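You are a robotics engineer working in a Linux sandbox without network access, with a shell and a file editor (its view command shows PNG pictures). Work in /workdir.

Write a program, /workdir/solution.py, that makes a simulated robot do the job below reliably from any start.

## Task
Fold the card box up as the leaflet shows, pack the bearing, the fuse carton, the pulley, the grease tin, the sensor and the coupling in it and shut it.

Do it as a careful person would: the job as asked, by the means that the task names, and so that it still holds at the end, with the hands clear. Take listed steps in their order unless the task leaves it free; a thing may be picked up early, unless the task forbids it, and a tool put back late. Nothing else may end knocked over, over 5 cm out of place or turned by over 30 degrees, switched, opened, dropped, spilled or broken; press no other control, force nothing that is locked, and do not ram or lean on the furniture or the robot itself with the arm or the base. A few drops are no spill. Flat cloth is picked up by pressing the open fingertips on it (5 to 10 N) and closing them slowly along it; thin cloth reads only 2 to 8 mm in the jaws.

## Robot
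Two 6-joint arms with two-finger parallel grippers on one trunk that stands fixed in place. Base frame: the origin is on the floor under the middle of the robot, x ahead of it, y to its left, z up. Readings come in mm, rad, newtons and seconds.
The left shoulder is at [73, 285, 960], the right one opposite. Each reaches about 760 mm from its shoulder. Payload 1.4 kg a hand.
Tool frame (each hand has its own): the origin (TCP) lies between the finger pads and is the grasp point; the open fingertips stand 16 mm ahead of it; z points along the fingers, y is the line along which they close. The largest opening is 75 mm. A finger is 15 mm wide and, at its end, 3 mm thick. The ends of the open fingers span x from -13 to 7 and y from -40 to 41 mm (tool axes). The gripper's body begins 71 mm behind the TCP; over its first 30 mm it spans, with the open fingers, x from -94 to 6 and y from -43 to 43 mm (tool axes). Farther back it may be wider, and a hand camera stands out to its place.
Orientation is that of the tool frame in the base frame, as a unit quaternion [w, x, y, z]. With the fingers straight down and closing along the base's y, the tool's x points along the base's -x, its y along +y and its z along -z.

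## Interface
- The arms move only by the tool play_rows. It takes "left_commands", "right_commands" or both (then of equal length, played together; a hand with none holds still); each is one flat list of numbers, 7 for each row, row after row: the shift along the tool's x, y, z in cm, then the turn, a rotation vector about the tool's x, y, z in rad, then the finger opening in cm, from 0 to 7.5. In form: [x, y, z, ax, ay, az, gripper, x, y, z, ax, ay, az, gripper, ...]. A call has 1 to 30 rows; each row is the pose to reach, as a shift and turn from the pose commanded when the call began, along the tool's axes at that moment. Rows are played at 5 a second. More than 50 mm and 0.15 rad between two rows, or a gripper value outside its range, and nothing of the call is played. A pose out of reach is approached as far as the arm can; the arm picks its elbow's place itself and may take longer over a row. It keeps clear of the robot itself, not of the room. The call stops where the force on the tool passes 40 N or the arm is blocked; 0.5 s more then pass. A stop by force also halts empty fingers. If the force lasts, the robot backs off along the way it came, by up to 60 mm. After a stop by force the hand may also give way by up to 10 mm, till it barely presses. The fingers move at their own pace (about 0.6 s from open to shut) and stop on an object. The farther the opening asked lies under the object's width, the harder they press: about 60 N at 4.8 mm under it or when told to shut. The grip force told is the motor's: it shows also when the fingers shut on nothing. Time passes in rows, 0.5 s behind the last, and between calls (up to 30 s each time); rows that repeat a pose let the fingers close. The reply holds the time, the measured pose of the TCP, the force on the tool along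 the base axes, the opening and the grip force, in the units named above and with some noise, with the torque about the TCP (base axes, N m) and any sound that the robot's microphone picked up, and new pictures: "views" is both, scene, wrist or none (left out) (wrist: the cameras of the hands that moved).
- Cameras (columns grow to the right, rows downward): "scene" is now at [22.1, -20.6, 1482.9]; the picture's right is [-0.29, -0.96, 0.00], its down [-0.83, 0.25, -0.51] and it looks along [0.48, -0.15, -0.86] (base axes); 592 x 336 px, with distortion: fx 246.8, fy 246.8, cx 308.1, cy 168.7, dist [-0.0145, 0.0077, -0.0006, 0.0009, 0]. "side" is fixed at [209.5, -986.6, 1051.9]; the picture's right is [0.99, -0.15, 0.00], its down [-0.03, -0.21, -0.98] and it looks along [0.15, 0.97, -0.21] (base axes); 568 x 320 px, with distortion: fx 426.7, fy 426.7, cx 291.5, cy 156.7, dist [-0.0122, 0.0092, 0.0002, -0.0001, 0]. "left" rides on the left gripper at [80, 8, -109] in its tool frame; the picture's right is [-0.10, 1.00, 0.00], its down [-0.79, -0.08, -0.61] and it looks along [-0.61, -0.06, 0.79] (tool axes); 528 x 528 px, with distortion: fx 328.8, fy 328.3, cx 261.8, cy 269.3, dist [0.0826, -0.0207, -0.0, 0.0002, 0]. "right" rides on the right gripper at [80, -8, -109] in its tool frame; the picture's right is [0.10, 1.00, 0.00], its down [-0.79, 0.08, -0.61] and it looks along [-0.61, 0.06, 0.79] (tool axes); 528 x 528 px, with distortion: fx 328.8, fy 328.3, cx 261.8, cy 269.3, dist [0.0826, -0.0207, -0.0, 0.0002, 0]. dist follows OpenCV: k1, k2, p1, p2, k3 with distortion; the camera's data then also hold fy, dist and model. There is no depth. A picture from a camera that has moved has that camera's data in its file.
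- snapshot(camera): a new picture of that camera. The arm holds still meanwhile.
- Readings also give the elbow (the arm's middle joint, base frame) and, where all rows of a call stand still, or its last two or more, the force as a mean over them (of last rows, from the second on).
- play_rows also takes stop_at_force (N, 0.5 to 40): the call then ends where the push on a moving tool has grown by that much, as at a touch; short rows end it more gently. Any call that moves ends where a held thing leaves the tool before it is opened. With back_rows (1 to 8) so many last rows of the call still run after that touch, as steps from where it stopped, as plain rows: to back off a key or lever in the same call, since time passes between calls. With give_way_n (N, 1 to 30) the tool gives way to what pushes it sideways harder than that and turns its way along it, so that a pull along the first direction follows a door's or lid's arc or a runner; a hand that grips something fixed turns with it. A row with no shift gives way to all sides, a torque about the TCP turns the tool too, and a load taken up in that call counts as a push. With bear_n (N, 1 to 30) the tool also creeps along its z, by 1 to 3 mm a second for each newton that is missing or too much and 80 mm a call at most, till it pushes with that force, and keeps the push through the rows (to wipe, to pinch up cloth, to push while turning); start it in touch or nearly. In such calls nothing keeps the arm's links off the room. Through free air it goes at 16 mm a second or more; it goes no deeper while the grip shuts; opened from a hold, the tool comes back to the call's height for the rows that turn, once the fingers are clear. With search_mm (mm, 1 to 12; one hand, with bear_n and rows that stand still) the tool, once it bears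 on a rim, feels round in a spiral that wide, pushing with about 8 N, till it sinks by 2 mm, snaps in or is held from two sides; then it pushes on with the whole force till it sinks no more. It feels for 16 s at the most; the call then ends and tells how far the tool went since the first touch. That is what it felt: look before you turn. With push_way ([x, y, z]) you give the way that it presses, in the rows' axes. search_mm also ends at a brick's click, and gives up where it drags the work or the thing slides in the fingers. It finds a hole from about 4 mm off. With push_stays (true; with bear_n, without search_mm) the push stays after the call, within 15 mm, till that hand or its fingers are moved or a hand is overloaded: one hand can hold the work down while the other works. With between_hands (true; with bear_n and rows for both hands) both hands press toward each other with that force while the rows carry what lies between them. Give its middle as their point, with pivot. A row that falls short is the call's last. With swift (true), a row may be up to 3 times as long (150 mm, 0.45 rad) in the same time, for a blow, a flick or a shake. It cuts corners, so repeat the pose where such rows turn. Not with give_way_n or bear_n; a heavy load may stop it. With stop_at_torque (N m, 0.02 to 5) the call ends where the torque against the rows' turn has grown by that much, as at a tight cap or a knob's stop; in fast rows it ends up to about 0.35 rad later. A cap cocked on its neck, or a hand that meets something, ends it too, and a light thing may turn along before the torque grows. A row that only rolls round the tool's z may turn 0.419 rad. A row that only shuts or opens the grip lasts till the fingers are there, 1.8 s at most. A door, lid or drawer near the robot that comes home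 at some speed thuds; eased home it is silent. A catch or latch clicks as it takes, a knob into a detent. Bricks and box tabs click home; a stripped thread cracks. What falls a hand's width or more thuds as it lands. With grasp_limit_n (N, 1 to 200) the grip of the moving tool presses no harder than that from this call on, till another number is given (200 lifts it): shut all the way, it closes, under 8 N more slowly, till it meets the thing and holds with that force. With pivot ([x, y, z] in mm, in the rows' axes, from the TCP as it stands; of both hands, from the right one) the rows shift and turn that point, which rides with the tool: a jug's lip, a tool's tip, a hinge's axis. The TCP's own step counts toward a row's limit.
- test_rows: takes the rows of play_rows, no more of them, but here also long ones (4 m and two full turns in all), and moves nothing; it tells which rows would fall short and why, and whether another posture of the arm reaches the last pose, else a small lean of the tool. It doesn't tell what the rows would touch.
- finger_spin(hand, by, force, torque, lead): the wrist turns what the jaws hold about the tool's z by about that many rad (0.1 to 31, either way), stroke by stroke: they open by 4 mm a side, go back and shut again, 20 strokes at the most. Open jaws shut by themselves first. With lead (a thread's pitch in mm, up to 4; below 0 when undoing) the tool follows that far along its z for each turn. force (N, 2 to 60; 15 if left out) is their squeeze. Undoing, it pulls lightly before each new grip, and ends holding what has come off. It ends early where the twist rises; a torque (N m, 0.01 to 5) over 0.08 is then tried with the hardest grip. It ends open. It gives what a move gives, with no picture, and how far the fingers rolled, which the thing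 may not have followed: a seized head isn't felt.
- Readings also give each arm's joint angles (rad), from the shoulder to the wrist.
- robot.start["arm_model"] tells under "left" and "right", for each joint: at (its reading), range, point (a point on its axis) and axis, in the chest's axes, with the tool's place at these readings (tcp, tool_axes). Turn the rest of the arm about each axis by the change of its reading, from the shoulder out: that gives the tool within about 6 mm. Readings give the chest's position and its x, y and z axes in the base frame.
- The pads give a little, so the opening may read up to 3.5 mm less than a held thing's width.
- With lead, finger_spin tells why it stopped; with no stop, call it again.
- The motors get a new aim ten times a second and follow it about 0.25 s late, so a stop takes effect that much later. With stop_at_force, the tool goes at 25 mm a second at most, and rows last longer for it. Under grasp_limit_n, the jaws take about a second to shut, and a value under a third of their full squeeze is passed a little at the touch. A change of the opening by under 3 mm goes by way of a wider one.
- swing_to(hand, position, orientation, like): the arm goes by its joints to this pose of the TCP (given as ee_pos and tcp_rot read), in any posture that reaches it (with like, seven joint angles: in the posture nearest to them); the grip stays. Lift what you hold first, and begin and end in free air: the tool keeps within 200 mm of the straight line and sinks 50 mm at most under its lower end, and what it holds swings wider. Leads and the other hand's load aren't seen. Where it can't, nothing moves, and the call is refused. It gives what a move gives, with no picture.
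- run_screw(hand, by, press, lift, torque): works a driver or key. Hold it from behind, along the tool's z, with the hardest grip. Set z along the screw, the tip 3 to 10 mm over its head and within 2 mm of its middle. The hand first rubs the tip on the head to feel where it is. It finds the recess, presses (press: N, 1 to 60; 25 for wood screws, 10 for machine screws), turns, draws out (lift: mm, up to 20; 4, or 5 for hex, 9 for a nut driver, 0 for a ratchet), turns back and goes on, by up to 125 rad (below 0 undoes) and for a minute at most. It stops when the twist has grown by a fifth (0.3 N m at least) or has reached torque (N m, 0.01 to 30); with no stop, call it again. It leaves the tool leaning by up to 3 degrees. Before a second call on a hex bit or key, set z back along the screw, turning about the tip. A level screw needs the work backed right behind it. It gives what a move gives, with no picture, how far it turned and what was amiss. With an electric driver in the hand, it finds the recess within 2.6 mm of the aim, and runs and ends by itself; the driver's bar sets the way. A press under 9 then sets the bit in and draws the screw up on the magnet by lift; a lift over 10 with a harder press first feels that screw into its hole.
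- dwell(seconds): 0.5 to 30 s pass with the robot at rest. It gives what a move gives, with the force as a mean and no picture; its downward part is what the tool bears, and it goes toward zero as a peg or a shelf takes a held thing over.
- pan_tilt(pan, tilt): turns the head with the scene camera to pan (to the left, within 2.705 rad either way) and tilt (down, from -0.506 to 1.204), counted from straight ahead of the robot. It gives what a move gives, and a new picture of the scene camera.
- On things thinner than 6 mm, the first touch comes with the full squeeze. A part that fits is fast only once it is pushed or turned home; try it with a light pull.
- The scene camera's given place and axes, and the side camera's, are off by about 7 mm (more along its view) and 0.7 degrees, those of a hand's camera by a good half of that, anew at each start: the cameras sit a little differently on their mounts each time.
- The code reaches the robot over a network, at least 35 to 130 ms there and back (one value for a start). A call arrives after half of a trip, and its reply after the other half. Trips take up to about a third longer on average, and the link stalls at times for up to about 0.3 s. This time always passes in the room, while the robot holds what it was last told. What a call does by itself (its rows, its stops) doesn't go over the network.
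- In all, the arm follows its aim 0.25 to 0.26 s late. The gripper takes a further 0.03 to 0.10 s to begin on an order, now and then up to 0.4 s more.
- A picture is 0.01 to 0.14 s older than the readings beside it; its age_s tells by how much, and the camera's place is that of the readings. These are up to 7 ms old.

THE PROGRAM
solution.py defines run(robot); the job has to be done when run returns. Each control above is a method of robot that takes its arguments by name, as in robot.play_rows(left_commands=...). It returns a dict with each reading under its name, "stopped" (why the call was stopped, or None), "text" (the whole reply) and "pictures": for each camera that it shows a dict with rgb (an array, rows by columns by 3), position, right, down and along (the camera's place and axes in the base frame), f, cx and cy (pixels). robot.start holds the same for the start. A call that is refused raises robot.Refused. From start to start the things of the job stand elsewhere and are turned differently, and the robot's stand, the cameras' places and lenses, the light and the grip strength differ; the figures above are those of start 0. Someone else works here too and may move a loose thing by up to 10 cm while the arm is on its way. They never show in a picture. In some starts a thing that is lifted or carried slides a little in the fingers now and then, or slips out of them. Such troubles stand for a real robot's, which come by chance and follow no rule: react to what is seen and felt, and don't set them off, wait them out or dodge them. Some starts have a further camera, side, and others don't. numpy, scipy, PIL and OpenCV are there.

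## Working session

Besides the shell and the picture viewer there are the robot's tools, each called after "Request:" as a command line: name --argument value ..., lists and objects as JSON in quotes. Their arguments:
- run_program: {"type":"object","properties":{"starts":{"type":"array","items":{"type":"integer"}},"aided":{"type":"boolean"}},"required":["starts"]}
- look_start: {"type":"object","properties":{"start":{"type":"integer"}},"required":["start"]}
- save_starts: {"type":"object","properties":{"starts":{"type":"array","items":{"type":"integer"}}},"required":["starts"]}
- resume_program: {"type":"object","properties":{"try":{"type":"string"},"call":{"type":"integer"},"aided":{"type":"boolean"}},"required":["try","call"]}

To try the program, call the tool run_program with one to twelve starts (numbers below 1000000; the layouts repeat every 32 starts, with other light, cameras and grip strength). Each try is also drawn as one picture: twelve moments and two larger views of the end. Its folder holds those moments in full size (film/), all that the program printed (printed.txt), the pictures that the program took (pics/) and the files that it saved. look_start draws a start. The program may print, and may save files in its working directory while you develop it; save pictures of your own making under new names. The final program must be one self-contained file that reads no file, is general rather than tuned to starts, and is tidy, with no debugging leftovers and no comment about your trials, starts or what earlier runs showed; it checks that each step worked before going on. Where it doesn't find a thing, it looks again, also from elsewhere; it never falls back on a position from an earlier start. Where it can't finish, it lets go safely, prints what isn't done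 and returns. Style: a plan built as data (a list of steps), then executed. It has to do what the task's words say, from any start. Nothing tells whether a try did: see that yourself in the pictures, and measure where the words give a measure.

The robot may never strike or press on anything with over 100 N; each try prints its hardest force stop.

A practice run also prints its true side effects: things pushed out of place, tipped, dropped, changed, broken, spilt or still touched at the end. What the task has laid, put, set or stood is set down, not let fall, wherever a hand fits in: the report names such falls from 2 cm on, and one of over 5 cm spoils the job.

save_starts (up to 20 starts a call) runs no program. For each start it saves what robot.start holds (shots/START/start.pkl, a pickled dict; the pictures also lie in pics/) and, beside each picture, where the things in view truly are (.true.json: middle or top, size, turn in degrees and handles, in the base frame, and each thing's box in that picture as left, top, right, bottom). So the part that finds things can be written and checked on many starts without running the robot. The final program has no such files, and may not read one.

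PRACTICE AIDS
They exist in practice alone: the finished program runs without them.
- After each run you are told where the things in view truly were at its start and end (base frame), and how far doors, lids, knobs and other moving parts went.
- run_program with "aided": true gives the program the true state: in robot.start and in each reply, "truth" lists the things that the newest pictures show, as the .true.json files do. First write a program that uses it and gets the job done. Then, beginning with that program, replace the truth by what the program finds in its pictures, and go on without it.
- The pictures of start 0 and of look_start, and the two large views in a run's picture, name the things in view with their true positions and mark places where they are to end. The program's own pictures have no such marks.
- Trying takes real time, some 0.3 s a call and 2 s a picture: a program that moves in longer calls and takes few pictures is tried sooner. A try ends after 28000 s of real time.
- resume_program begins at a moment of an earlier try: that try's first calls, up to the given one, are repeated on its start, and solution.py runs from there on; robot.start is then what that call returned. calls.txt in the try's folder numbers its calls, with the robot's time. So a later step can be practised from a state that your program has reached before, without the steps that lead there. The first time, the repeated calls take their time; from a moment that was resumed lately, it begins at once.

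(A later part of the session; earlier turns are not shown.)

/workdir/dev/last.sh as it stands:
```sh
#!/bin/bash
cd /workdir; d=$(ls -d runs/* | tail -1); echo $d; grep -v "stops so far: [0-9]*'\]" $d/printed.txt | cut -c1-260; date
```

```bash
cd /workdir && dev/last.sh | head -20; ls runs/034_start30 runs/034_start30/pics | head -50; cat src/b_box.py src/c_shape.py
```

```text
runs/034_start30
> raise the front wall: left cost 0.86 p [ -15 -151   20] z [ 62  11 -78] x [-79   9 -61] hold [54 22  4] [-31  -5 -95] [ 73 -65 -21] 9.7s
 131 around left at [-10.3 -83.7  54.9] err [ 4.7  2.2 -1.1] felt [ 0.4  2.3 -1.3] w 13.9 {ear_fl: 85, ear_fr: 85, front: 78, side_r: 72, top: 3} box [424, 58, 741] -93 0
 132 grasp left at [-11.2 -84.7  53.9] err [ 3.8 -0.7  2.6] felt [-1.1  1.8  1.2] w 2.2 {ear_fl: 87, ear_fr: 87, front: 83, side_r: 72, top: 2} box [424, 58, 741] -93 0
 133 curl left at [-11.1 -76.2  54.4] err [ 3.9  2.4 -2.1] felt [-2.1  1.2  3.4] w 2.2 {ear_fl: 93, ear_fr: 93, front: 91, side_r: 72, top: 8} box [424, 58, 741] -93 0
 134 curl left at [-12.5 -83.8  53.9] err [2.5 7.5 0.5] felt [-1.  -2.5  1. ] w 2.4 {ear_fl: 88, ear_fr: 88, front: 84, inner: 4, side_r: 72, top: 20} box [424, 58, 741] -93 0
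 135 curl left at [ -12.5 -109.6   43.2] err [ 2.5 -0.9  1.4] felt [-0.3 -3.2 -3.8] w 2.4 {ear_fl: 78, ear_fr: 77, front: 50, inner: 4, side_r: 72, top: 61} box [424, 58, 741] -93 0
 136 curl left at [ -12.4 -117.6   35.3] err [ 2.6  1.3 10.2] felt [ 0.2 -2.  -7.2] w 2.2 {ear_fl: 80, ear_fr: 77, front: 38, inner: 4, side_r: 72, top: 80} box [424, 58, 741] -93 0
 137 curl left at [ -12.4 -114.1   35.6] err [ 2.6  7.8 24.9] felt [  2.4  -0.7 -12.2] w 2.2 {ear_fl: 83, ear_fr: 77, front: 41, inner: 4, side_r: 72, top: 80} box [424, 58, 741] -93 0
 139 curl left at [ -11.4 -112.7   39.6] err [ 3.6 -0.1  2.3] felt [-0.3 -0.  -1.2] w 2.4 {ear_fl: 78, ear_fr: 77, front: 43, inner: 2, side_r: 72, top: 70} box [424, 58, 741] -93 0
 140 curl left at [-16.5 -92.3  96.8] err [-1.5 -1.  -2.3] felt [ 0.2  0.1 -0.4] w 25.9 {ear_fl: 78, ear_fr: 77, front: 46, side_r: 72, top: 46} box [424, 58, 741] -93 0
MARK 140 curled t 453.2 {ear_fl: 78, ear_fr: 77, front: 46, side_r: 72, top: 46} box [424, 58, 741] -93 0
> roll the front wall: left cost 0.44 p [  0 -74  37] z [ 50  23 -84] x [-87  13 -48] hold [54 22  4] [-31  -5 -95] [ 73 -65 -21] 5.5s
 144 risen left at [ -2.2 -51.3  56.2] err [-2.2 -0.5 -0.8] felt [0.7 3.8 0.1] w 74.9 {ear_fl: 88, ear_fr: 89, front: 81, side_r: 71, top: 45} box [424, 57, 741] -93 0
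 145 over left at [ -2.6 -57.2  65. ] err [-2.6 -1.  -1.5] felt [-0.5  1.7  2.7] w 74.9 {ear_fl: 90, ear_fr: 91, front: 83, side_r: 71, top: 44} box [424, 57, 741] -93 0
 146 over left at [  0.2 -75.9  55.8] err [  0.2 -11.4  -2.8] felt [ 4.1 14.  -9.9] w 56.2 {ear_fl: 79, ear_fr: 77, front: 60, inner: 6, side_r: 71, top: 68} box [426, 56, 741] -94 0
 147 over left at [  0.4 -72.2  50. ] err [ 0.4 -6.3  0.8] felt [ 2.   7.6 -9.5] w 54.0 {ear_fl: 84, ear_fr: 86, front: 60, inner: 12, side_r: 71, top: 76} box [427, 55, 741] -94 0
 148 over left at [  1.8 -64.1  48. ] err [1.8 0.7 5.9] felt [  1.7   4.3 -11.5] w 54.0 {ear_fl: 99, ear_fr: 101, front: 70, inner: 13, side_r: 72, top: 76} box [427, 55, 741] -94 0
 149 over left at [  2.1 -57.1  45. ] err [ 2.1  7.8 10.6] felt [  1.5   2.7 -10.5] w 54.0 {ear_fl: 113, ear_fr: 115, front: 79, inner: 13, side_r: 75, top: 75} box [427, 55, 741] -94 0
 150 over left at [  2.1 -52.4  41.9] err [ 2.1 14.1 15. ] felt [ 1.8  2.8 -9.2] w 54.0 {ear_fl: 125, ear_fr: 127, front: 86, inner: 13, side_r: 80, top: 75} box [427, 55, 741] -94 0
runs/034_start30:
calls.txt
film
film.png
p157_left.pkl
p157_left.png
p161_scene.pkl
p161_scene.png
pics
printed.txt
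solution.py
state_140.pkl
state_157.pkl
state_161.pkl

runs/034_start30/pics:
202_left.json
202_left.png
206_scene.json
206_scene.png


# ---------------------------------------------------------------------------------------------
# The card box. Box frame: origin on the table under the middle of the base, x to the box's
# right, y toward its lid, z up. Outlines are those of the flat blank (mm, anticlockwise).
# ---------------------------------------------------------------------------------------------
CARD = 3.0
TABLE = 740.0


def mirrored(outline):
    return [(-x, y) for x, y in outline[::-1]]


def symmetric(half):
    return half + mirrored(half)


SIDE = [(91.5, -73), (140.7, -73), (140.7, 73), (91.5, 73)]
FRONT_EAR = [(95, -73), (95, -133), (129, -133), (138.5, -112), (138.5, -73)]
BACK_EAR = [(95.5, 73), (138.5, 73), (138.5, 112), (130, 131), (95.5, 131)]
WING = [(88, 132), (95, 133.5), (105, 139), (118, 158), (128, 178), (128, 247), (88, 264.4)]
# name: (parent, point on the crease, axis that the fold turns about, outline)
PANELS = {
    'base': (None, None, None, symmetric([(91.5, -76.5), (91.5, 76.5)])),
    'side_r': ('base', (91.5, 0), -EY, SIDE),
    'side_l': ('base', (-91.5, 0), EY, mirrored(SIDE)),
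    'ear_fr': ('side_r', (0, -73), -EX, FRONT_EAR),
    'ear_fl': ('side_l', (0, -73), -EX, mirrored(FRONT_EAR)),
    'ear_br': ('side_r', (0, 73), EX, BACK_EAR),
    'ear_bl': ('side_l', (0, 73), EX, mirrored(BACK_EAR)),
    'front': ('base', (0, -76.5), -EX, symmetric([(93, -125.7), (93, -76.5)])),
    'top': ('front', (0, -125.7), -EX, symmetric([(89.5, -132.5), (89.5, -125.7)])),
    'inner': ('top', (0, -132.5), -EX, symmetric([(86.5, -177.7), (89.3, -132.5)])),
    'back': ('base', (0, 76.5), EX, symmetric([(92, 76.5), (92, 125.7)])),
    'lid': ('back', (0, 125.7), EX, symmetric([(88, 125.7), (88, 270)])),
    'wing_r': ('lid', (88, 0), -EY, WING),
    'wing_l': ('lid', (-88, 0), EY, mirrored(WING)),
    'tuck': ('lid', (0, 270), EX, symmetric([(82.5, 270), (71, 312)])),
}
NAMES = list(PANELS)
FOLDS = NAMES[1:]
TABS = [(35, -181), (65, -181)]
SLOT = [(33, -67.3), (69, -67.3), (69, -72.3), (33, -72.3)]


def panel_poses(angles):
    """(R, t) of every panel in the box frame, for fold angles in degrees (0 where not given)."""
    poses = {'base': (np.eye(3), np.zeros(3))}
    for name in FOLDS:
        parent, point, axis, _ = PANELS[name]
        R, t = poses[parent]
        Q, c = turn(axis * np.radians(angles.get(name, 0.0))), vec(*point, CARD / 2)
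        poses[name] = (R @ Q, t + R @ (c - Q @ c))
    return poses


def on_panel(name, angles, x, y, z=CARD / 2):
    """Where the point (x, y, z) of the flat blank lies once it is folded."""
    R, t = panel_poses(angles)[name]
    return R @ vec(x, y, z) + t


def carried_by(fold):
    """The panels that move when this crease is folded."""
    names = [fold]
    for name in FOLDS:
        if PANELS[name][0] in names:
            names.append(name)
    return names


BOUNDS = np.array([[[*np.min(o, 0), 0], [*np.max(o, 0), CARD]] for *_, o in PANELS.values()])


def block_gaps(centres, low, high):
    """Distance of points from a block; below 0 inside it."""
    d = np.maximum(low - centres, centres - high)
    return np.sqrt(np.square(np.maximum(d, 0)).sum(-1)) + np.minimum(d.max(-1), 0)


def card_gap(balls, angles, touching=(), fingers=0):
    """Least distance of spheres (box frame) from the card; the first few may touch the panels named."""
    least = np.full(balls.shape[:-2], np.inf)
    for bounds, (name, (R, t)) in zip(BOUNDS, panel_poses(angles).items()):
        part = balls[..., fingers if name in touching else 0:, :]
        least = np.minimum(least, (block_gaps((part[..., :3] - t) @ R, *bounds) - part[..., 3]).min(-1))
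    return least


class Crease:
    """One crease in the box frame, as the folds before it have placed it."""

    def __init__(self, fold, angles):
        parent, point, axis, outline = PANELS[fold]
        R, t = panel_poses(angles)[parent]
        self.origin, self.axis, self.up = R @ vec(*point, CARD / 2) + t, R @ axis, R[:, 2]
        self.out = np.cross(self.up, self.axis)
        self.along = R @ np.abs(axis)

    def way(self, angle):
        """The direction in which the panel stands from its crease at that angle."""
        return self.out * col(cos(angle)) + self.up * col(sin(angle))

    def at(self, angle, radius, place):
        return self.origin + col(radius) * self.way(angle) + col(place) * self.along

    def angle(self, p):
        return np.degrees(np.arctan2((p - self.origin) @ self.up, (p - self.origin) @ self.out))


# ---------------------------------------------------------------------------------------------
# The robot's shape, as spheres (x, y, z, radius)
# ---------------------------------------------------------------------------------------------
def _finger():
    """One finger, a flat fin; y counts outward from its pad."""
    balls = []
    for height, reach, thick in ((1.5, 3, 3), (7, 10, 4), (14, 17, 5), (22, 26, 6.5), (31, 36, 8.5),
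                                 (42, 48, 12), (54, 70, 16), (67, 86, 22)):
        for x in np.linspace(6.5 - thick / 2, -reach, 2 + int(reach / max(thick, 9))):
            balls.append((x, thick / 2, TIP[2] - height, thick / 2))
    return np.array(balls)


FINGER = _finger()
PALM = np.array([(x, y, -81, 15) for x in (-82, -57, -32, -7) for y in (-31, -10, 10, 31)]
                + [(-44, 0, z, 31) for z in (-100, -125, -150, -175)] + [(-84, 0, -95, 18)]
                + [(x, 0, -109, 9) for x in (0, 20, 40, 60)] + [(84, 0, -113, 22)], float)
PLATE = (vec(-100, -460, 838), vec(172, 460, 895))   # the slab that the arms stand on


def placed(balls, p, R):
    """Spheres moved by one pose, or by each of many."""
    centres = balls[..., :3] @ inv(R) + p[..., None, :]
    return np.concatenate([centres, np.broadcast_to(balls[..., 3:], (*centres.shape[:-1], 1))], -1)


def fingers(width):
    finger = FINGER + [0, width / 2, 0, 0]
    return np.vstack([finger, finger * [1, -1, 1, 1]])


def body(kin, q, width):
    """Spheres of a whole arm: the fingers first, then the rest of the hand, the wrist and the links."""
    p, R, points, axes = kin.chain(q)
    _, shoulder, elbow, knuckle, wrist, _ = np.moveaxis(points, -2, 0)
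    out = kin.side * axes[..., 4, :]
    arm = [(wrist, 38), (wrist + 42 * out, 37), (wrist + 78 * out, 37), (knuckle, 46), (elbow, 62)]
    arm += [(knuckle + (elbow - knuckle) * t, 44) for t in (.15, .3, .45, .6, .8)]
    arm += [(elbow + (shoulder - elbow) * t, 46) for t in (.25, .5, .75, 1)]
    arm = np.stack([vec(*np.moveaxis(centre, -1, 0), radius) for centre, radius in arm], -2)
    return np.concatenate([placed(np.vstack([fingers(width), PALM]), p, R), arm], -2)


def thinned(balls):
    """One flat list of spheres, without those that nearly repeat another."""
    balls = balls.reshape(-1, 4)
    cells = np.round(balls / vec(*[np.maximum(balls[:, 3] / 3, 6)] * 3, 3))
    return balls[np.unique(cells, axis=0, return_index=True)[1]]


def gap(balls, others):
    """Least distance of a set of spheres, or of each of many sets, from a list of others."""
    flat = balls.reshape(-1, 4)
    return ((cdist(flat[:, :3], others[:, :3]) - others[:, 3]).min(1) - flat[:, 3]).reshape(balls.shape[:-1]).min(-1)
```

```bash
cd /workdir && cat src/a_math.py src/d_move.py src/e_cell.py dev/x_dev.py
```

```text
from collections import namedtuple
from functools import partial
from itertools import product

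import numpy as np
import cv2
from scipy.ndimage import gaussian_filter, gaussian_filter1d, map_coordinates
from scipy.spatial.distance import cdist
from scipy.spatial.transform import Rotation

HANDS = ('left', 'right')
OTHER = {'left': 'right', 'right': 'left'}
EX, EY, EZ = np.eye(3)
TIP = np.array([1.0, 0.0, 16.0])    # middle of the shut fingertips, tool frame (mm)
DOWN = np.diag([-1.0, 1.0, -1.0])   # fingers down, camera toward the robot


class Trouble(Exception):
    """A step did not work and could not be put right."""


def vec(*v):
    """A vector, or an array of vectors where the parts are arrays."""
    return np.stack(np.broadcast_arrays(*v), -1).astype(float)


def col(a):
    return np.asarray(a, float)[..., None]


def unit(v):
    return v / np.linalg.norm(v, axis=-1, keepdims=True)


def dot(a, b):
    return (a * b).sum(-1)


def apply(R, v):
    return (R @ col(v))[..., 0]


def inv(R):
    return np.swapaxes(R, -1, -2)


def turn(w):
    """Rotation matrix of a rotation vector."""
    return cv2.Rodrigues(np.asarray(w, float))[0]


def rotvec(R):
    return Rotation.from_matrix(R).as_rotvec()


def about(axis, angle):
    """Rotation matrices about one axis (rad)."""
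    x, y, z = axis
    K, a = np.array([[0, -z, y], [z, 0, -x], [-y, x, 0]]), col(col(angle))
    return np.eye(3) + np.sin(a) * K + (1 - np.cos(a)) * (K @ K)


def rx(deg):
    return about(EX, np.radians(deg))


def ry(deg):
    return about(EY, np.radians(deg))


def rz(deg):
    return about(EZ, np.radians(deg))


def sin(deg):
    return np.sin(np.radians(deg))


def cos(deg):
    return np.cos(np.radians(deg))


def wrap(a):
    return (a + np.pi) % (2 * np.pi) - np.pi


def grid(*choices):
    """Every combination of the choices, as one flat array for each."""
    return [a.ravel() for a in np.meshgrid(*[np.array(c, float) for c in choices], indexing='ij')]


def aim(z, x):
    """Tool axes with the fingers along z and the camera side toward x."""
    z, x = np.broadcast_arrays(unit(z), x)
    x = unit(x - z * col(dot(x, z)))
    return np.stack([x, np.cross(z, x), z], -1)


class Kinematics:
    """Closed-form kinematics of one arm, with the link lengths taken from its arm model."""
    JOINTS = [0, 1, 3, 4, 5, 6]

    def __init__(self, start, hand):
        model = start['arm_model'][hand]
        self.side = 1.0 if hand == 'left' else -1.0
        self.limits = np.array(model['range'], float)[self.JOINTS]
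        points = np.array(model['point'], float)[self.JOINTS] + start['chest position']
        axes = np.array(model['axis'], float)[self.JOINTS]
        tcp = np.array(model['tcp'], float) + start['chest position']
        R1, R2, R3, R4, _, R = self._frames(np.array(model['at'], float)[self.JOINTS])
        wrist = points[4] + axes[4] * dot(points[5] - points[4], axes[4])
        self.foot = vec(points[0, 0], points[0, 1], points[1, 2])
        self.links = [Q.T @ d * vec(1, 0, 1) for Q, d in (
            (R1, points[1] - self.foot), (R2, points[2] - points[1]), (R3, points[3] - points[2]),
            (R4, wrist - points[3]), (R, tcp - wrist))]

    def _frames(self, q):
        q1, q2, q3, q4, q5, q6 = np.moveaxis(q, -1, 0)
        R1 = about(EZ, -self.side * q1)
        R2, R3, R4 = R1 @ about(EY, [q2, q2 + q3 - np.pi / 2, q2 + q3 + q4 - np.pi])
        R5 = R4 @ about(EX, self.side * (q5 - np.pi / 2))
        return R1, R2, R3, R4, R5, R5 @ about(EZ, self.side * q6) @ DOWN

    def chain(self, q):
        """TCP, tool axes, and a point and the direction of each joint axis."""
        R1, R2, R3, R4, R5, R = self._frames(q)
        steps = [Q @ link for Q, link in zip((R1, R2, R3, R4, R), self.links)]
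        shoulder, elbow, knuckle, wrist, tcp = self.foot + np.cumsum(steps, 0)
        points = [self.foot + 0 * tcp, shoulder, elbow, knuckle, wrist, wrist]
        axes = [-self.side * R1[..., 2], R1[..., 1], R1[..., 1], R1[..., 1], self.side * R4[..., 0], self.side * R5[..., 2]]
        return tcp, R, np.stack(points, -2), np.stack(axes, -2)

    def forward(self, q):
        return self.chain(q)[:2]

    def levers(self, q, point=TIP):
        """How a point of the tool moves with each joint (one row for each)."""
        tcp, R, points, axes = self.chain(q)
        return np.cross(axes, (tcp + R @ point)[..., None, :] - points)

    def margin(self, q):
        return np.minimum(q - self.limits[:, 0], self.limits[:, 1] - q).min(-1)

    def inverse(self, p, R):
        """Joint angles for a TCP pose, and how far inside their ranges they are (below 0: out of reach)."""
        offset, upper, fore, neck, tool = self.links
        x, y, z = np.moveaxis(p - R @ tool - self.foot, -1, 0)
        heading = np.arctan2(y, x)
        M = about(EZ, -heading) @ R @ DOWN
        pitch = np.arctan2(M[..., 0, 2], M[..., 2, 2])
        lean = -np.arcsin(np.clip(M[..., 1, 2], -1, 1))
        roll = np.arctan2(M[..., 1, 0], M[..., 1, 1])
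        d = vec(np.hypot(x, y), 0, z) - offset - about(EY, pitch) @ neck
        a, b, c = np.linalg.norm(upper), np.linalg.norm(fore), np.linalg.norm(d, axis=-1)
        spare = (a + b - c - 4) / 100
        c = np.clip(c, abs(a - b) + 1, a + b - 1e-3)
        slope = lambda v: np.arctan2(v[..., 0], v[..., 2])
        q2 = slope(d) - np.arccos((a * a + c * c - b * b) / (2 * a * c)) - slope(upper)
        q3 = wrap(slope(unit(d) * col(c) - about(EY, q2) @ upper) - slope(fore) - q2) + np.pi / 2
        q = vec(-self.side * heading, q2, q3, wrap(pitch + np.pi - q2 - q3), self.side * lean + np.pi / 2, self.side * roll)
        return q, np.minimum(spare, self.margin(q))


# ---------------------------------------------------------------------------------------------
# Moving the arms
# ---------------------------------------------------------------------------------------------
FRICTION = vec(.004, .013, .008, .009, .009, .009)   # how far each joint trails its command (rad)
STIFFNESS = vec(80, 80, 80, 10, 10, 10) * 1000       # N mm / rad
Way = namedtuple('Way', 'p R grip force folds pace', defaults=(np.zeros(3), {}, 25.))
Way.__doc__ = """A waypoint in the box frame: fingertips, tool axes, opening, force to exert, folds by then, mm a row."""


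def pick(way, i):
    """Some of the candidates that a waypoint holds side by side."""
    one = lambda a, rank: a[i] if a.ndim > rank else a
    return way._replace(p=one(way.p, 1), R=one(way.R, 2), force=one(way.force, 1))


class Arm:
    """What one arm was told and where it got to. Poses are those of the fingertips, as they truly lie."""

    def __init__(self, hand, world, reading):
        self.hand, self.world, self.kin = hand, world, world.kin[hand]
        self.read(reading)
        self.told = self.q.copy()       # the commanded joint angles
        self.goal = self.q.copy()       # the joint angles that the command is meant to bring about
        self.lead = np.zeros(6)         # the part of the command that overcomes friction
        self.push = np.zeros(6)         # the part that overcomes a load
        self.grip = self.width

    def read(self, reading):
        get = lambda name: reading[f'{self.hand}_{name}']
        q = np.array(get('joint angles'), float)[self.kin.JOINTS]
        J = self.kin.levers(q, np.zeros(3))
        self.q = q + J @ np.linalg.solve(J.T @ J + 1e4 * np.eye(3), get('ee_pos') - self.kin.forward(q)[0])
        self.width, self.force = float(get('grip_width')), np.array(get('wrist_force'), float)

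    @property
    def slack(self):
        return np.tanh((self.told - self.q) / .004)

    def true(self, q, slack=0.0):
        p, R = self.kin.forward(q + self.world.x[OFFSET[self.hand]] - PLAY * slack)
        return p + R @ TIP, R

    @property
    def pose(self):
        return self.true(self.q, self.slack)

    @property
    def aimed(self):
        return self.true(self.goal, self.lead / FRICTION)

    def joints(self, p, R):
        """Motor angles that put the fingertips at a pose, and their margin to the joints' ends."""
        q, margin = self.kin.inverse(p - R @ TIP, R)
        motor = q - self.world.x[OFFSET[self.hand]]
        return motor, np.minimum(margin + .05, self.kin.margin(motor))

    def bend(self, q, force):
        """How far the joints give when the fingertips exert a force."""
        return apply(self.kin.levers(q), force) / STIFFNESS

    def body(self, q=None, grip=None):
        return body(self.kin, (self.goal if q is None else q) + self.world.x[OFFSET[self.hand]], self.grip if grip is None else grip)

    def command(self, goal, push):
        """The joint command for the next goal, each joint led by its friction."""
        self.lead = np.clip(self.lead + 12 * (goal + PLAY * self.lead / FRICTION - self.goal), -FRICTION, FRICTION)
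        self.goal, self.push = goal + PLAY * self.lead / FRICTION, push
        return np.clip(self.goal + self.lead + push, self.kin.limits[:, 0] + .01, self.kin.limits[:, 1] - .01)

    def rows_needed(self, a, b, shift, angle):
        (p0, R0), (p1, R1) = self.kin.forward(a), self.kin.forward(b)
        return int(max(1, np.ceil(np.linalg.norm(p1 - p0) / shift), np.ceil(np.linalg.norm(rotvec(R0.T @ R1)) / angle)))

    def rows(self, commands):
        """Rows for play_rows from joint commands, each with the opening as its seventh number."""
        p0, R0 = self.kin.forward(self.told)
        out = []
        for command in commands:
            p, R = self.kin.forward(command[:6])
            out += [*(R0.T @ (p - p0) / 10), *rotvec(R0.T @ R), np.clip(command[6] / 10, 0, 7.5)]
        self.told = commands[-1][:6]
        return [float(v) for v in out]

    def relax(self):
        """Take the measured pose for the commanded one."""
        self.told, self.goal, self.lead, self.push = self.q.copy(), self.q.copy(), np.zeros(6), np.zeros(6)


class Cell:
    """The robot at its table: calls, motions, and what is clear of what."""

    def __init__(self, robot):
        self.robot, self.reply = robot, robot.start
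        self.world = World({hand: Kinematics(robot.start, hand) for hand in HANDS})
        self.arms = {hand: Arm(hand, self.world, robot.start) for hand in HANDS}
        self.obstacles = np.array([[0, 0, -1e4, 1.]])   # spheres over the tray and the leaflet
        self.heard = ''

    def call(self, name, **arguments):
        self.reply = getattr(self.robot, name)(**arguments)
        if 'time_s' in self.reply:
            for arm in self.arms.values():
                arm.read(self.reply)
        self.heard += ' '.join(line for line in self.reply['text'].splitlines() if 'sound' in line)
        return self.reply

    def to_base(self, p, R):
        Rb, tb = self.world.box()
        return p @ Rb.T + tb, Rb @ R

    def to_box(self, p, R):
        Rb, tb = self.world.box()
        return (p - tb) @ Rb, Rb.T @ R

    def at(self, hand):
        return self.to_box(*self.arms[hand].pose)

    def here(self, hand):
        """The waypoint that a hand was last sent to."""
        return Way(*self.to_box(*self.arms[hand].aimed), self.arms[hand].grip)

    def play(self, tracks, swift=False, **options):
        """Play, for each hand, a list of (joint goal, joint push, opening); all lists equally long."""
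        last = {hand: np.r_[self.arms[hand].told, self.arms[hand].grip] for hand in tracks}
        rows = {hand: [] for hand in tracks}
        limits = (125, .39) if swift else (42, .13)
        for row in zip(*tracks.values()):
            new = {hand: np.r_[self.arms[hand].command(goal, push), grip] for hand, (goal, push, grip) in zip(tracks, row)}
            n = max(self.arms[hand].rows_needed(last[hand][:6], new[hand][:6], *limits) for hand in tracks)
            for hand in tracks:
                rows[hand] += list(np.linspace(last[hand], new[hand], n + 1)[1:])
                self.arms[hand].grip = new[hand][6]
            last = new
        if swift:
            options['swift'] = True
        for i in range(0, len(rows[hand]), 30):
            reply = self.call('play_rows', **options,
                              **{f'{hand}_commands': self.arms[hand].rows(rows[hand][i:i + 30]) for hand in tracks})
            if reply['stopped'] or 'out of reach' in reply['text']:
                for hand in tracks:
                    self.arms[hand].relax()
                raise Trouble(reply['stopped'] or 'a pose was out of reach')

    def move(self, ways, **options):
        """Lead the fingertips in straight lines through waypoints, given for each hand."""
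        tracks = {hand: [] for hand in ways}
        last = {hand: (*self.arms[hand].aimed, self.arms[hand].push, self.arms[hand].grip) for hand in ways}
        for row in zip(*ways.values()):
            new, n = {}, 1
            for hand, way in zip(ways, row):
                arm, (p0, R0, push0, grip0) = self.arms[hand], last[hand]
                p, R = self.to_base(way.p, way.R)
                push = arm.bend(arm.joints(p, R)[0], self.world.box()[0] @ way.force)
                new[hand] = p, R, push, way.grip
                n = max(n, np.linalg.norm(p - p0) / way.pace, np.linalg.norm(rotvec(R0.T @ R)) / .11,
                        np.abs(push - push0).max() / .07, abs(way.grip - grip0) / 25)
            for t, hand in product(np.linspace(0, 1, int(np.ceil(n)) + 1)[1:], ways):
                (p0, R0, push0, grip0), (p, R, push, grip) = last[hand], new[hand]
                q, margin = self.arms[hand].joints(p0 + t * (p - p0), R0 @ turn(t * rotvec(R0.T @ R)))
                if margin < 0:
                    raise Trouble(f'the {hand} hand cannot reach')
                tracks[hand].append((q, push0 + t * (push - push0), grip0 + t * (grip - grip0)))
            last = new
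        self.play(tracks, **options)

    def room(self, balls):
        """Clearance of an arm's spheres from the table, the robot's slab, the tray and the leaflet."""
        upper, moving = balls[..., 2 * len(FINGER):-4, :], balls[..., :-4, :]
        return np.min([(upper[..., 2] - upper[..., 3]).min(-1) - TABLE, gap(balls, self.obstacles),
                       (block_gaps(moving[..., :3], *PLATE) - moving[..., 3]).min(-1)], 0)

    def card_room(self, balls, folds={}, touching=()):
        """Clearance of an arm's spheres from the card; the fingers may touch the panels named."""
        Rb, tb = self.world.box()
        return card_gap(placed(balls[..., :-4, :], -tb @ Rb, Rb.T), {**self.world.angles(), **folds}, touching, 2 * len(FINGER))

    def solve(self, hand, ways):
        """Joint goals and pushes for each waypoint of many candidates, and the strain on the arm (inf: no go)."""
        arm, Rb = self.arms[hand], self.world.box()[0]
        p, R, force = (np.array(np.broadcast_arrays(*part)) for part in zip(*[
            (*self.to_base(way.p, way.R + 0 * col(way.p)), way.force @ Rb.T + 0 * way.p) for way in ways]))
        q, margin = arm.joints(p, R)
        push = arm.bend(q, force)
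        margin = np.minimum(margin, arm.kin.inverse(*arm.kin.forward(q + push))[1] + .04).min(0)
        bent = np.abs(push).max((0, -1))
        return q, push, np.where((margin > .06) & (bent < .32), np.maximum(.06 / np.abs(margin), bent / .2), np.inf)

    def clear(self, hand, ways, q, touching, margin=3.):
        """Which of many candidates keep clear of the room and the card at every waypoint."""
        alive = np.arange(q.shape[1])
        for i in np.argsort(np.arange(len(ways)) % 4, kind='stable'):
            balls = self.arms[hand].body(q[i, alive], ways[i].grip)
            alive = alive[(self.room(balls) > 8) & (self.card_room(balls, ways[i].folds, touching) > margin)]
            if not len(alive):
                break
        return np.isin(np.arange(q.shape[1]), alive)

    def route(self, hand, target, grip):
        """Joint angles that lead an arm through free air to the target ones."""
        arm, other = self.arms[hand], self.arms[OTHER[hand]].body()

        def clearance(q):
            balls = arm.body(q, max(grip, arm.grip))
            low = (balls[..., :-4, 2] - balls[..., :-4, 3]).min(-1) - TABLE
            return np.min([self.room(balls), self.card_room(balls), gap(balls, other) - 5, low], 0)

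        def lifted(q, height, back):
            p, R = arm.true(q)
            p = vec(*p[:2], max(p[2], TABLE + height)) + back * unit((arm.kin.foot - p) * [1, 1, 0] + 300 * arm.kin.side * EY)
            for tilt in range(0, 60, 10):
                q, margin = arm.joints(p, turn(np.radians(tilt) * unit(np.cross(p - arm.kin.foot, EZ))) @ R)
                if margin > .05:
                    break
            return np.clip(q, arm.kin.limits[:, 0] + .05, arm.kin.limits[:, 1] - .05)

        ends = min(clearance(arm.goal), 14) - 2, min(clearance(target), 14) - 2
        detours = [[]] + [[lifted(q, height, back) for q in (arm.goal, target)][part]
                          for back in (0, 80) for height in (90, 160, 260) for part in (slice(1, 2), slice(0, 1), slice(0, 2))]
        detours += [[lifted(arm.goal, height, 0), self.parked(hand), lifted(target, height, 0)] for height in (120, 260)]
        for detour in detours:
            stops, track = [arm.goal, *detour, target], []
            for a, b in zip(stops, stops[1:]):
                track += list(np.linspace(a, b, max(arm.rows_needed(a, b, 18, .1), int(np.abs(b - a).max() / .1)) + 1)[1:])
            ramp = 2 * np.arange(len(track))
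            if (clearance(np.array(track)) > np.minimum(12, np.minimum(ends[0] + ramp, ends[1] + ramp[::-1]))).all():
                return track
        raise Trouble(f'no free way for the {hand} hand')

    def travel(self, hand, target, grip):
        """Go through free air, quickly but with a soft start and stop."""
        arm = self.arms[hand]
        track = np.array([arm.goal, *self.route(hand, target, grip)])
        t = np.linspace(0, 1, int(np.ceil(len(track) / 2.4)) + 2)[1:]
        places = (t - .12 * np.sin(2 * np.pi * t)) * (len(track) - 1)
        goals = np.array([np.interp(places, np.arange(len(track)), joint) for joint in track.T]).T
        self.play({hand: [(q, np.zeros(6), grip) for q in goals]}, swift=True)

    def joints(self, hand, way):
        return self.arms[hand].joints(*self.to_base(way.p, way.R))[0]

    def reach(self, hand, way):
        self.travel(hand, self.joints(hand, way), way.grip)

    def parked(self, hand):
        side = self.arms[hand].kin.side
        return self.arms[hand].joints(vec(250, 440 * side, 990), rz(35 * side) @ DOWN)[0]

    def park(self, *hands):
        for hand in hands:
            if np.abs(self.arms[hand].goal - self.parked(hand)).max() > .05:
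                self.travel(hand, self.parked(hand), self.arms[hand].grip)


import pickle, os, sys, time
from PIL import Image
np.set_printoptions(precision=1, suppress=True, linewidth=200)
TRUTH = {'side_r': 'right side', 'side_l': 'left side', 'ear_fr': 'right front ear', 'ear_fl': 'left front ear', 'ear_br': 'right back ear', 'ear_bl': 'left back ear', 'front': 'front wall', 'top': 'wall top', 'inner': 'inner wall', 'back': 'back wall', 'lid': 'lid', 'wing_r': 'right lid wing', 'wing_l': 'left lid wing', 'tuck': 'tuck flap'}
SHORT = {'card box ' + v: k for k, v in TRUTH.items()}


class Dev(Cell):
    calls = 0; truth = []; bias = None; mute = ('ear_br', 'ear_bl')

    def call(self, name, **kw):
        r = super().call(name, **kw); self.calls += 1
        extra = [l for l in r['text'].split('\n') if not l.startswith(('time_s', 'left_', 'right_', 'chest', 'head pan', 'taken', 'stops so')) and 'joints allow' not in l]
        if extra: print('   !!', self.calls, extra)
        self.truth = r.get('truth', [])
        if 'time_s' in r: self.time = r['time_s']
        return r

    def true_box(self):
        b = [t for t in self.truth if t['name'] == 'card box']
        return b and vec(*b[0]['centre'][:2], np.radians(b[0]['yaw'])).tolist()

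    def oracle(self):
        for t in self.truth:
            if t['name'] in SHORT: self.world.x[ANGLE.start + FOLDS.index(SHORT[t['name']])] = np.radians(t['now'])
        b = self.true_box()
        if b:
            if self.bias is None: self.bias = self.world.x[[30, 31, 35]] - b
            self.world.x[[30, 31, 35]] = self.bias + b

    def told(self):
        out = {SHORT.get(t['name'], t['name']): round(t['now']) for t in self.truth if 'now' in t and abs(t['now']) > 1.5 and SHORT.get(t['name']) not in self.mute}; out = dict(sorted(out.items()))
        b = [t for t in self.truth if t['name'] == 'card box']
        return str(out).replace("'", '') + (f" box {[int(v) for v in b[0]['centre']]} {b[0]['yaw']:.0f} {b[0]['tilt']}" if b else '')

    def mark(self, name='', folder=None):
        print('MARK', self.calls, name, 't', self.time, self.told())
        keep = dict(calls=self.calls, x=self.world.x.copy(), P=self.world.P.copy(), kin={h: self.world.kin[h].__dict__ for h in HANDS}, bias=self.bias, obstacles=self.obstacles,
                    arms={h: {k: v for k, v in a.__dict__.items() if k not in ('world', 'kin')} for h, a in self.arms.items()},
                    hold=folder and (folder.holder, folder.holding and tuple(folder.holding)))
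        pickle.dump(keep, open(f'state_{self.calls}.pkl', 'wb'))

    @classmethod
    def resume(cls, robot, path):
        d = pickle.load(open(path, 'rb')); c = cls.__new__(cls); c.robot = robot; c.reply = robot.start; c.heard = ''
        kin = {}
        for h in HANDS: kin[h] = Kinematics.__new__(Kinematics); kin[h].__dict__.update(d['kin'][h])
        c.world = World(kin); c.world.x, c.world.P = d['x'], d['P']; c.calls = d['calls']; c.arms = {}; c.bias = d.get('bias')
        c.obstacles = d.get('obstacles', np.array([[0, 0, -1e4, 1.]])); c.truth = robot.start.get('truth', []); c.time = 0
        for h in HANDS:
            a = c.arms[h] = Arm.__new__(Arm); a.__dict__.update(d['arms'][h]); a.world = c.world; a.kin = kin[h]
        f = DevFolder(c)
        if d.get('hold') and d['hold'][0]: f.holder, f.holding = d['hold'][0], Way(*d['hold'][1])
        return c, f

    def look(self, camera):
        r = self.call('snapshot', camera=camera); d = r['pictures'][camera]
        a = self.arms.get(camera)
        pic = Picture(camera, d, a.q.copy() if a else None, a.slack if a else None)
        Image.fromarray(d['rgb']).save(f'p{self.calls:03d}_{camera}.png')
        pickle.dump(dict(camera=camera, data=d, joints=pic.joints, slack=pic.slack, truth=r.get('truth'), x=self.world.x.copy(), P=self.world.P.copy(), q={h: a.q.copy() for h, a in self.arms.items()}, width={h: a.width for h, a in self.arms.items()}, kin={h: self.world.kin[h].__dict__ for h in HANDS}), open(f'p{self.calls:03d}_{camera}.pkl', 'wb'))
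        return pic


def felt(c, hand):
    a = c.arms[hand]; J = a.kin.levers(a.q)
    return c.world.box()[0].T @ np.linalg.lstsq(J / STIFFNESS[:, None] / FRICTION[:, None], (a.told - a.q - a.lead) / FRICTION, rcond=None)[0]


class DevFolder(Folder):
    def note(self, what, way):
        c = self.cell; print(f' {c.calls} {what} {self.hand} at', c.at(self.hand)[0], 'err', self.error(way), 'felt', felt(c, self.hand), f'w {c.arms[self.hand].width:.1f}', c.told())

    def choose(self, cost, ways, touching, weight, what):
        t = time.time()
        try: hand, i, h = super().choose(cost, ways, touching, weight, what)
        except Trouble: self.why(ways, touching, weight); raise
        w = pick(ways[2], i); n = lambda v: np.round(v).astype(int)
        print(f'> {what}: {hand} cost {cost[i]:.2f} p', n(w.p), 'z', n(w.R[:, 2] * 100), 'x', n(w.R[:, 0] * 100), *(('hold', n(h.p), n(h.R[:, 2] * 100), n(h.R[:, 0] * 100)) if h else ()), f'{time.time() - t:.1f}s')
        return hand, i, h

    def why(self, ways, touching, weight):
        from collections import Counter
        c = self.cell; Rb, tb = c.world.box()
        for hand in HANDS:
            n = Counter(); arm = c.arms[hand]; q, push, strain = c.solve(hand, ways); alive = np.ones(len(strain), bool)
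            def kill(mask, name):
                k = int((alive & mask).sum()); alive[mask] = False
                if k: n[name] += k
            for i, way in enumerate(ways): kill(arm.joints(*c.to_base(way.p + 0 * q[i, :, :3], way.R))[1] < .06, f'ik{i}')
            kill(np.abs(push).max((0, 2)) > .32, 'bend'); kill(~np.isfinite(strain), 'bentik')
            for i, way in enumerate(ways):
                b = arm.body(q[i], way.grip); kill(c.room(b) < 8, f'room{i}'); b = placed(b[:, :-4], -tb @ Rb, Rb.T)
                for bounds, (name, (R, t)) in zip(BOUNDS, panel_poses({**c.world.angles(), **way.folds}).items()):
                    g = block_gaps((b[..., :3] - t) @ R, *bounds) - b[..., 3]
                    if name not in touching: kill(g[:, :2 * len(FINGER)].min(1) < 3, f'{i}:{name}:finger')
                    kill(g[:, 2 * len(FINGER):].min(1) < 3, f'{i}:{name}:body')
            print(hand, dict(n), 'ok', alive.sum(), 'holds', alive.any() and weight and len(self.holds(OTHER[hand], weight, [pick(w, alive.argmax()) for w in ways])[0]))
```

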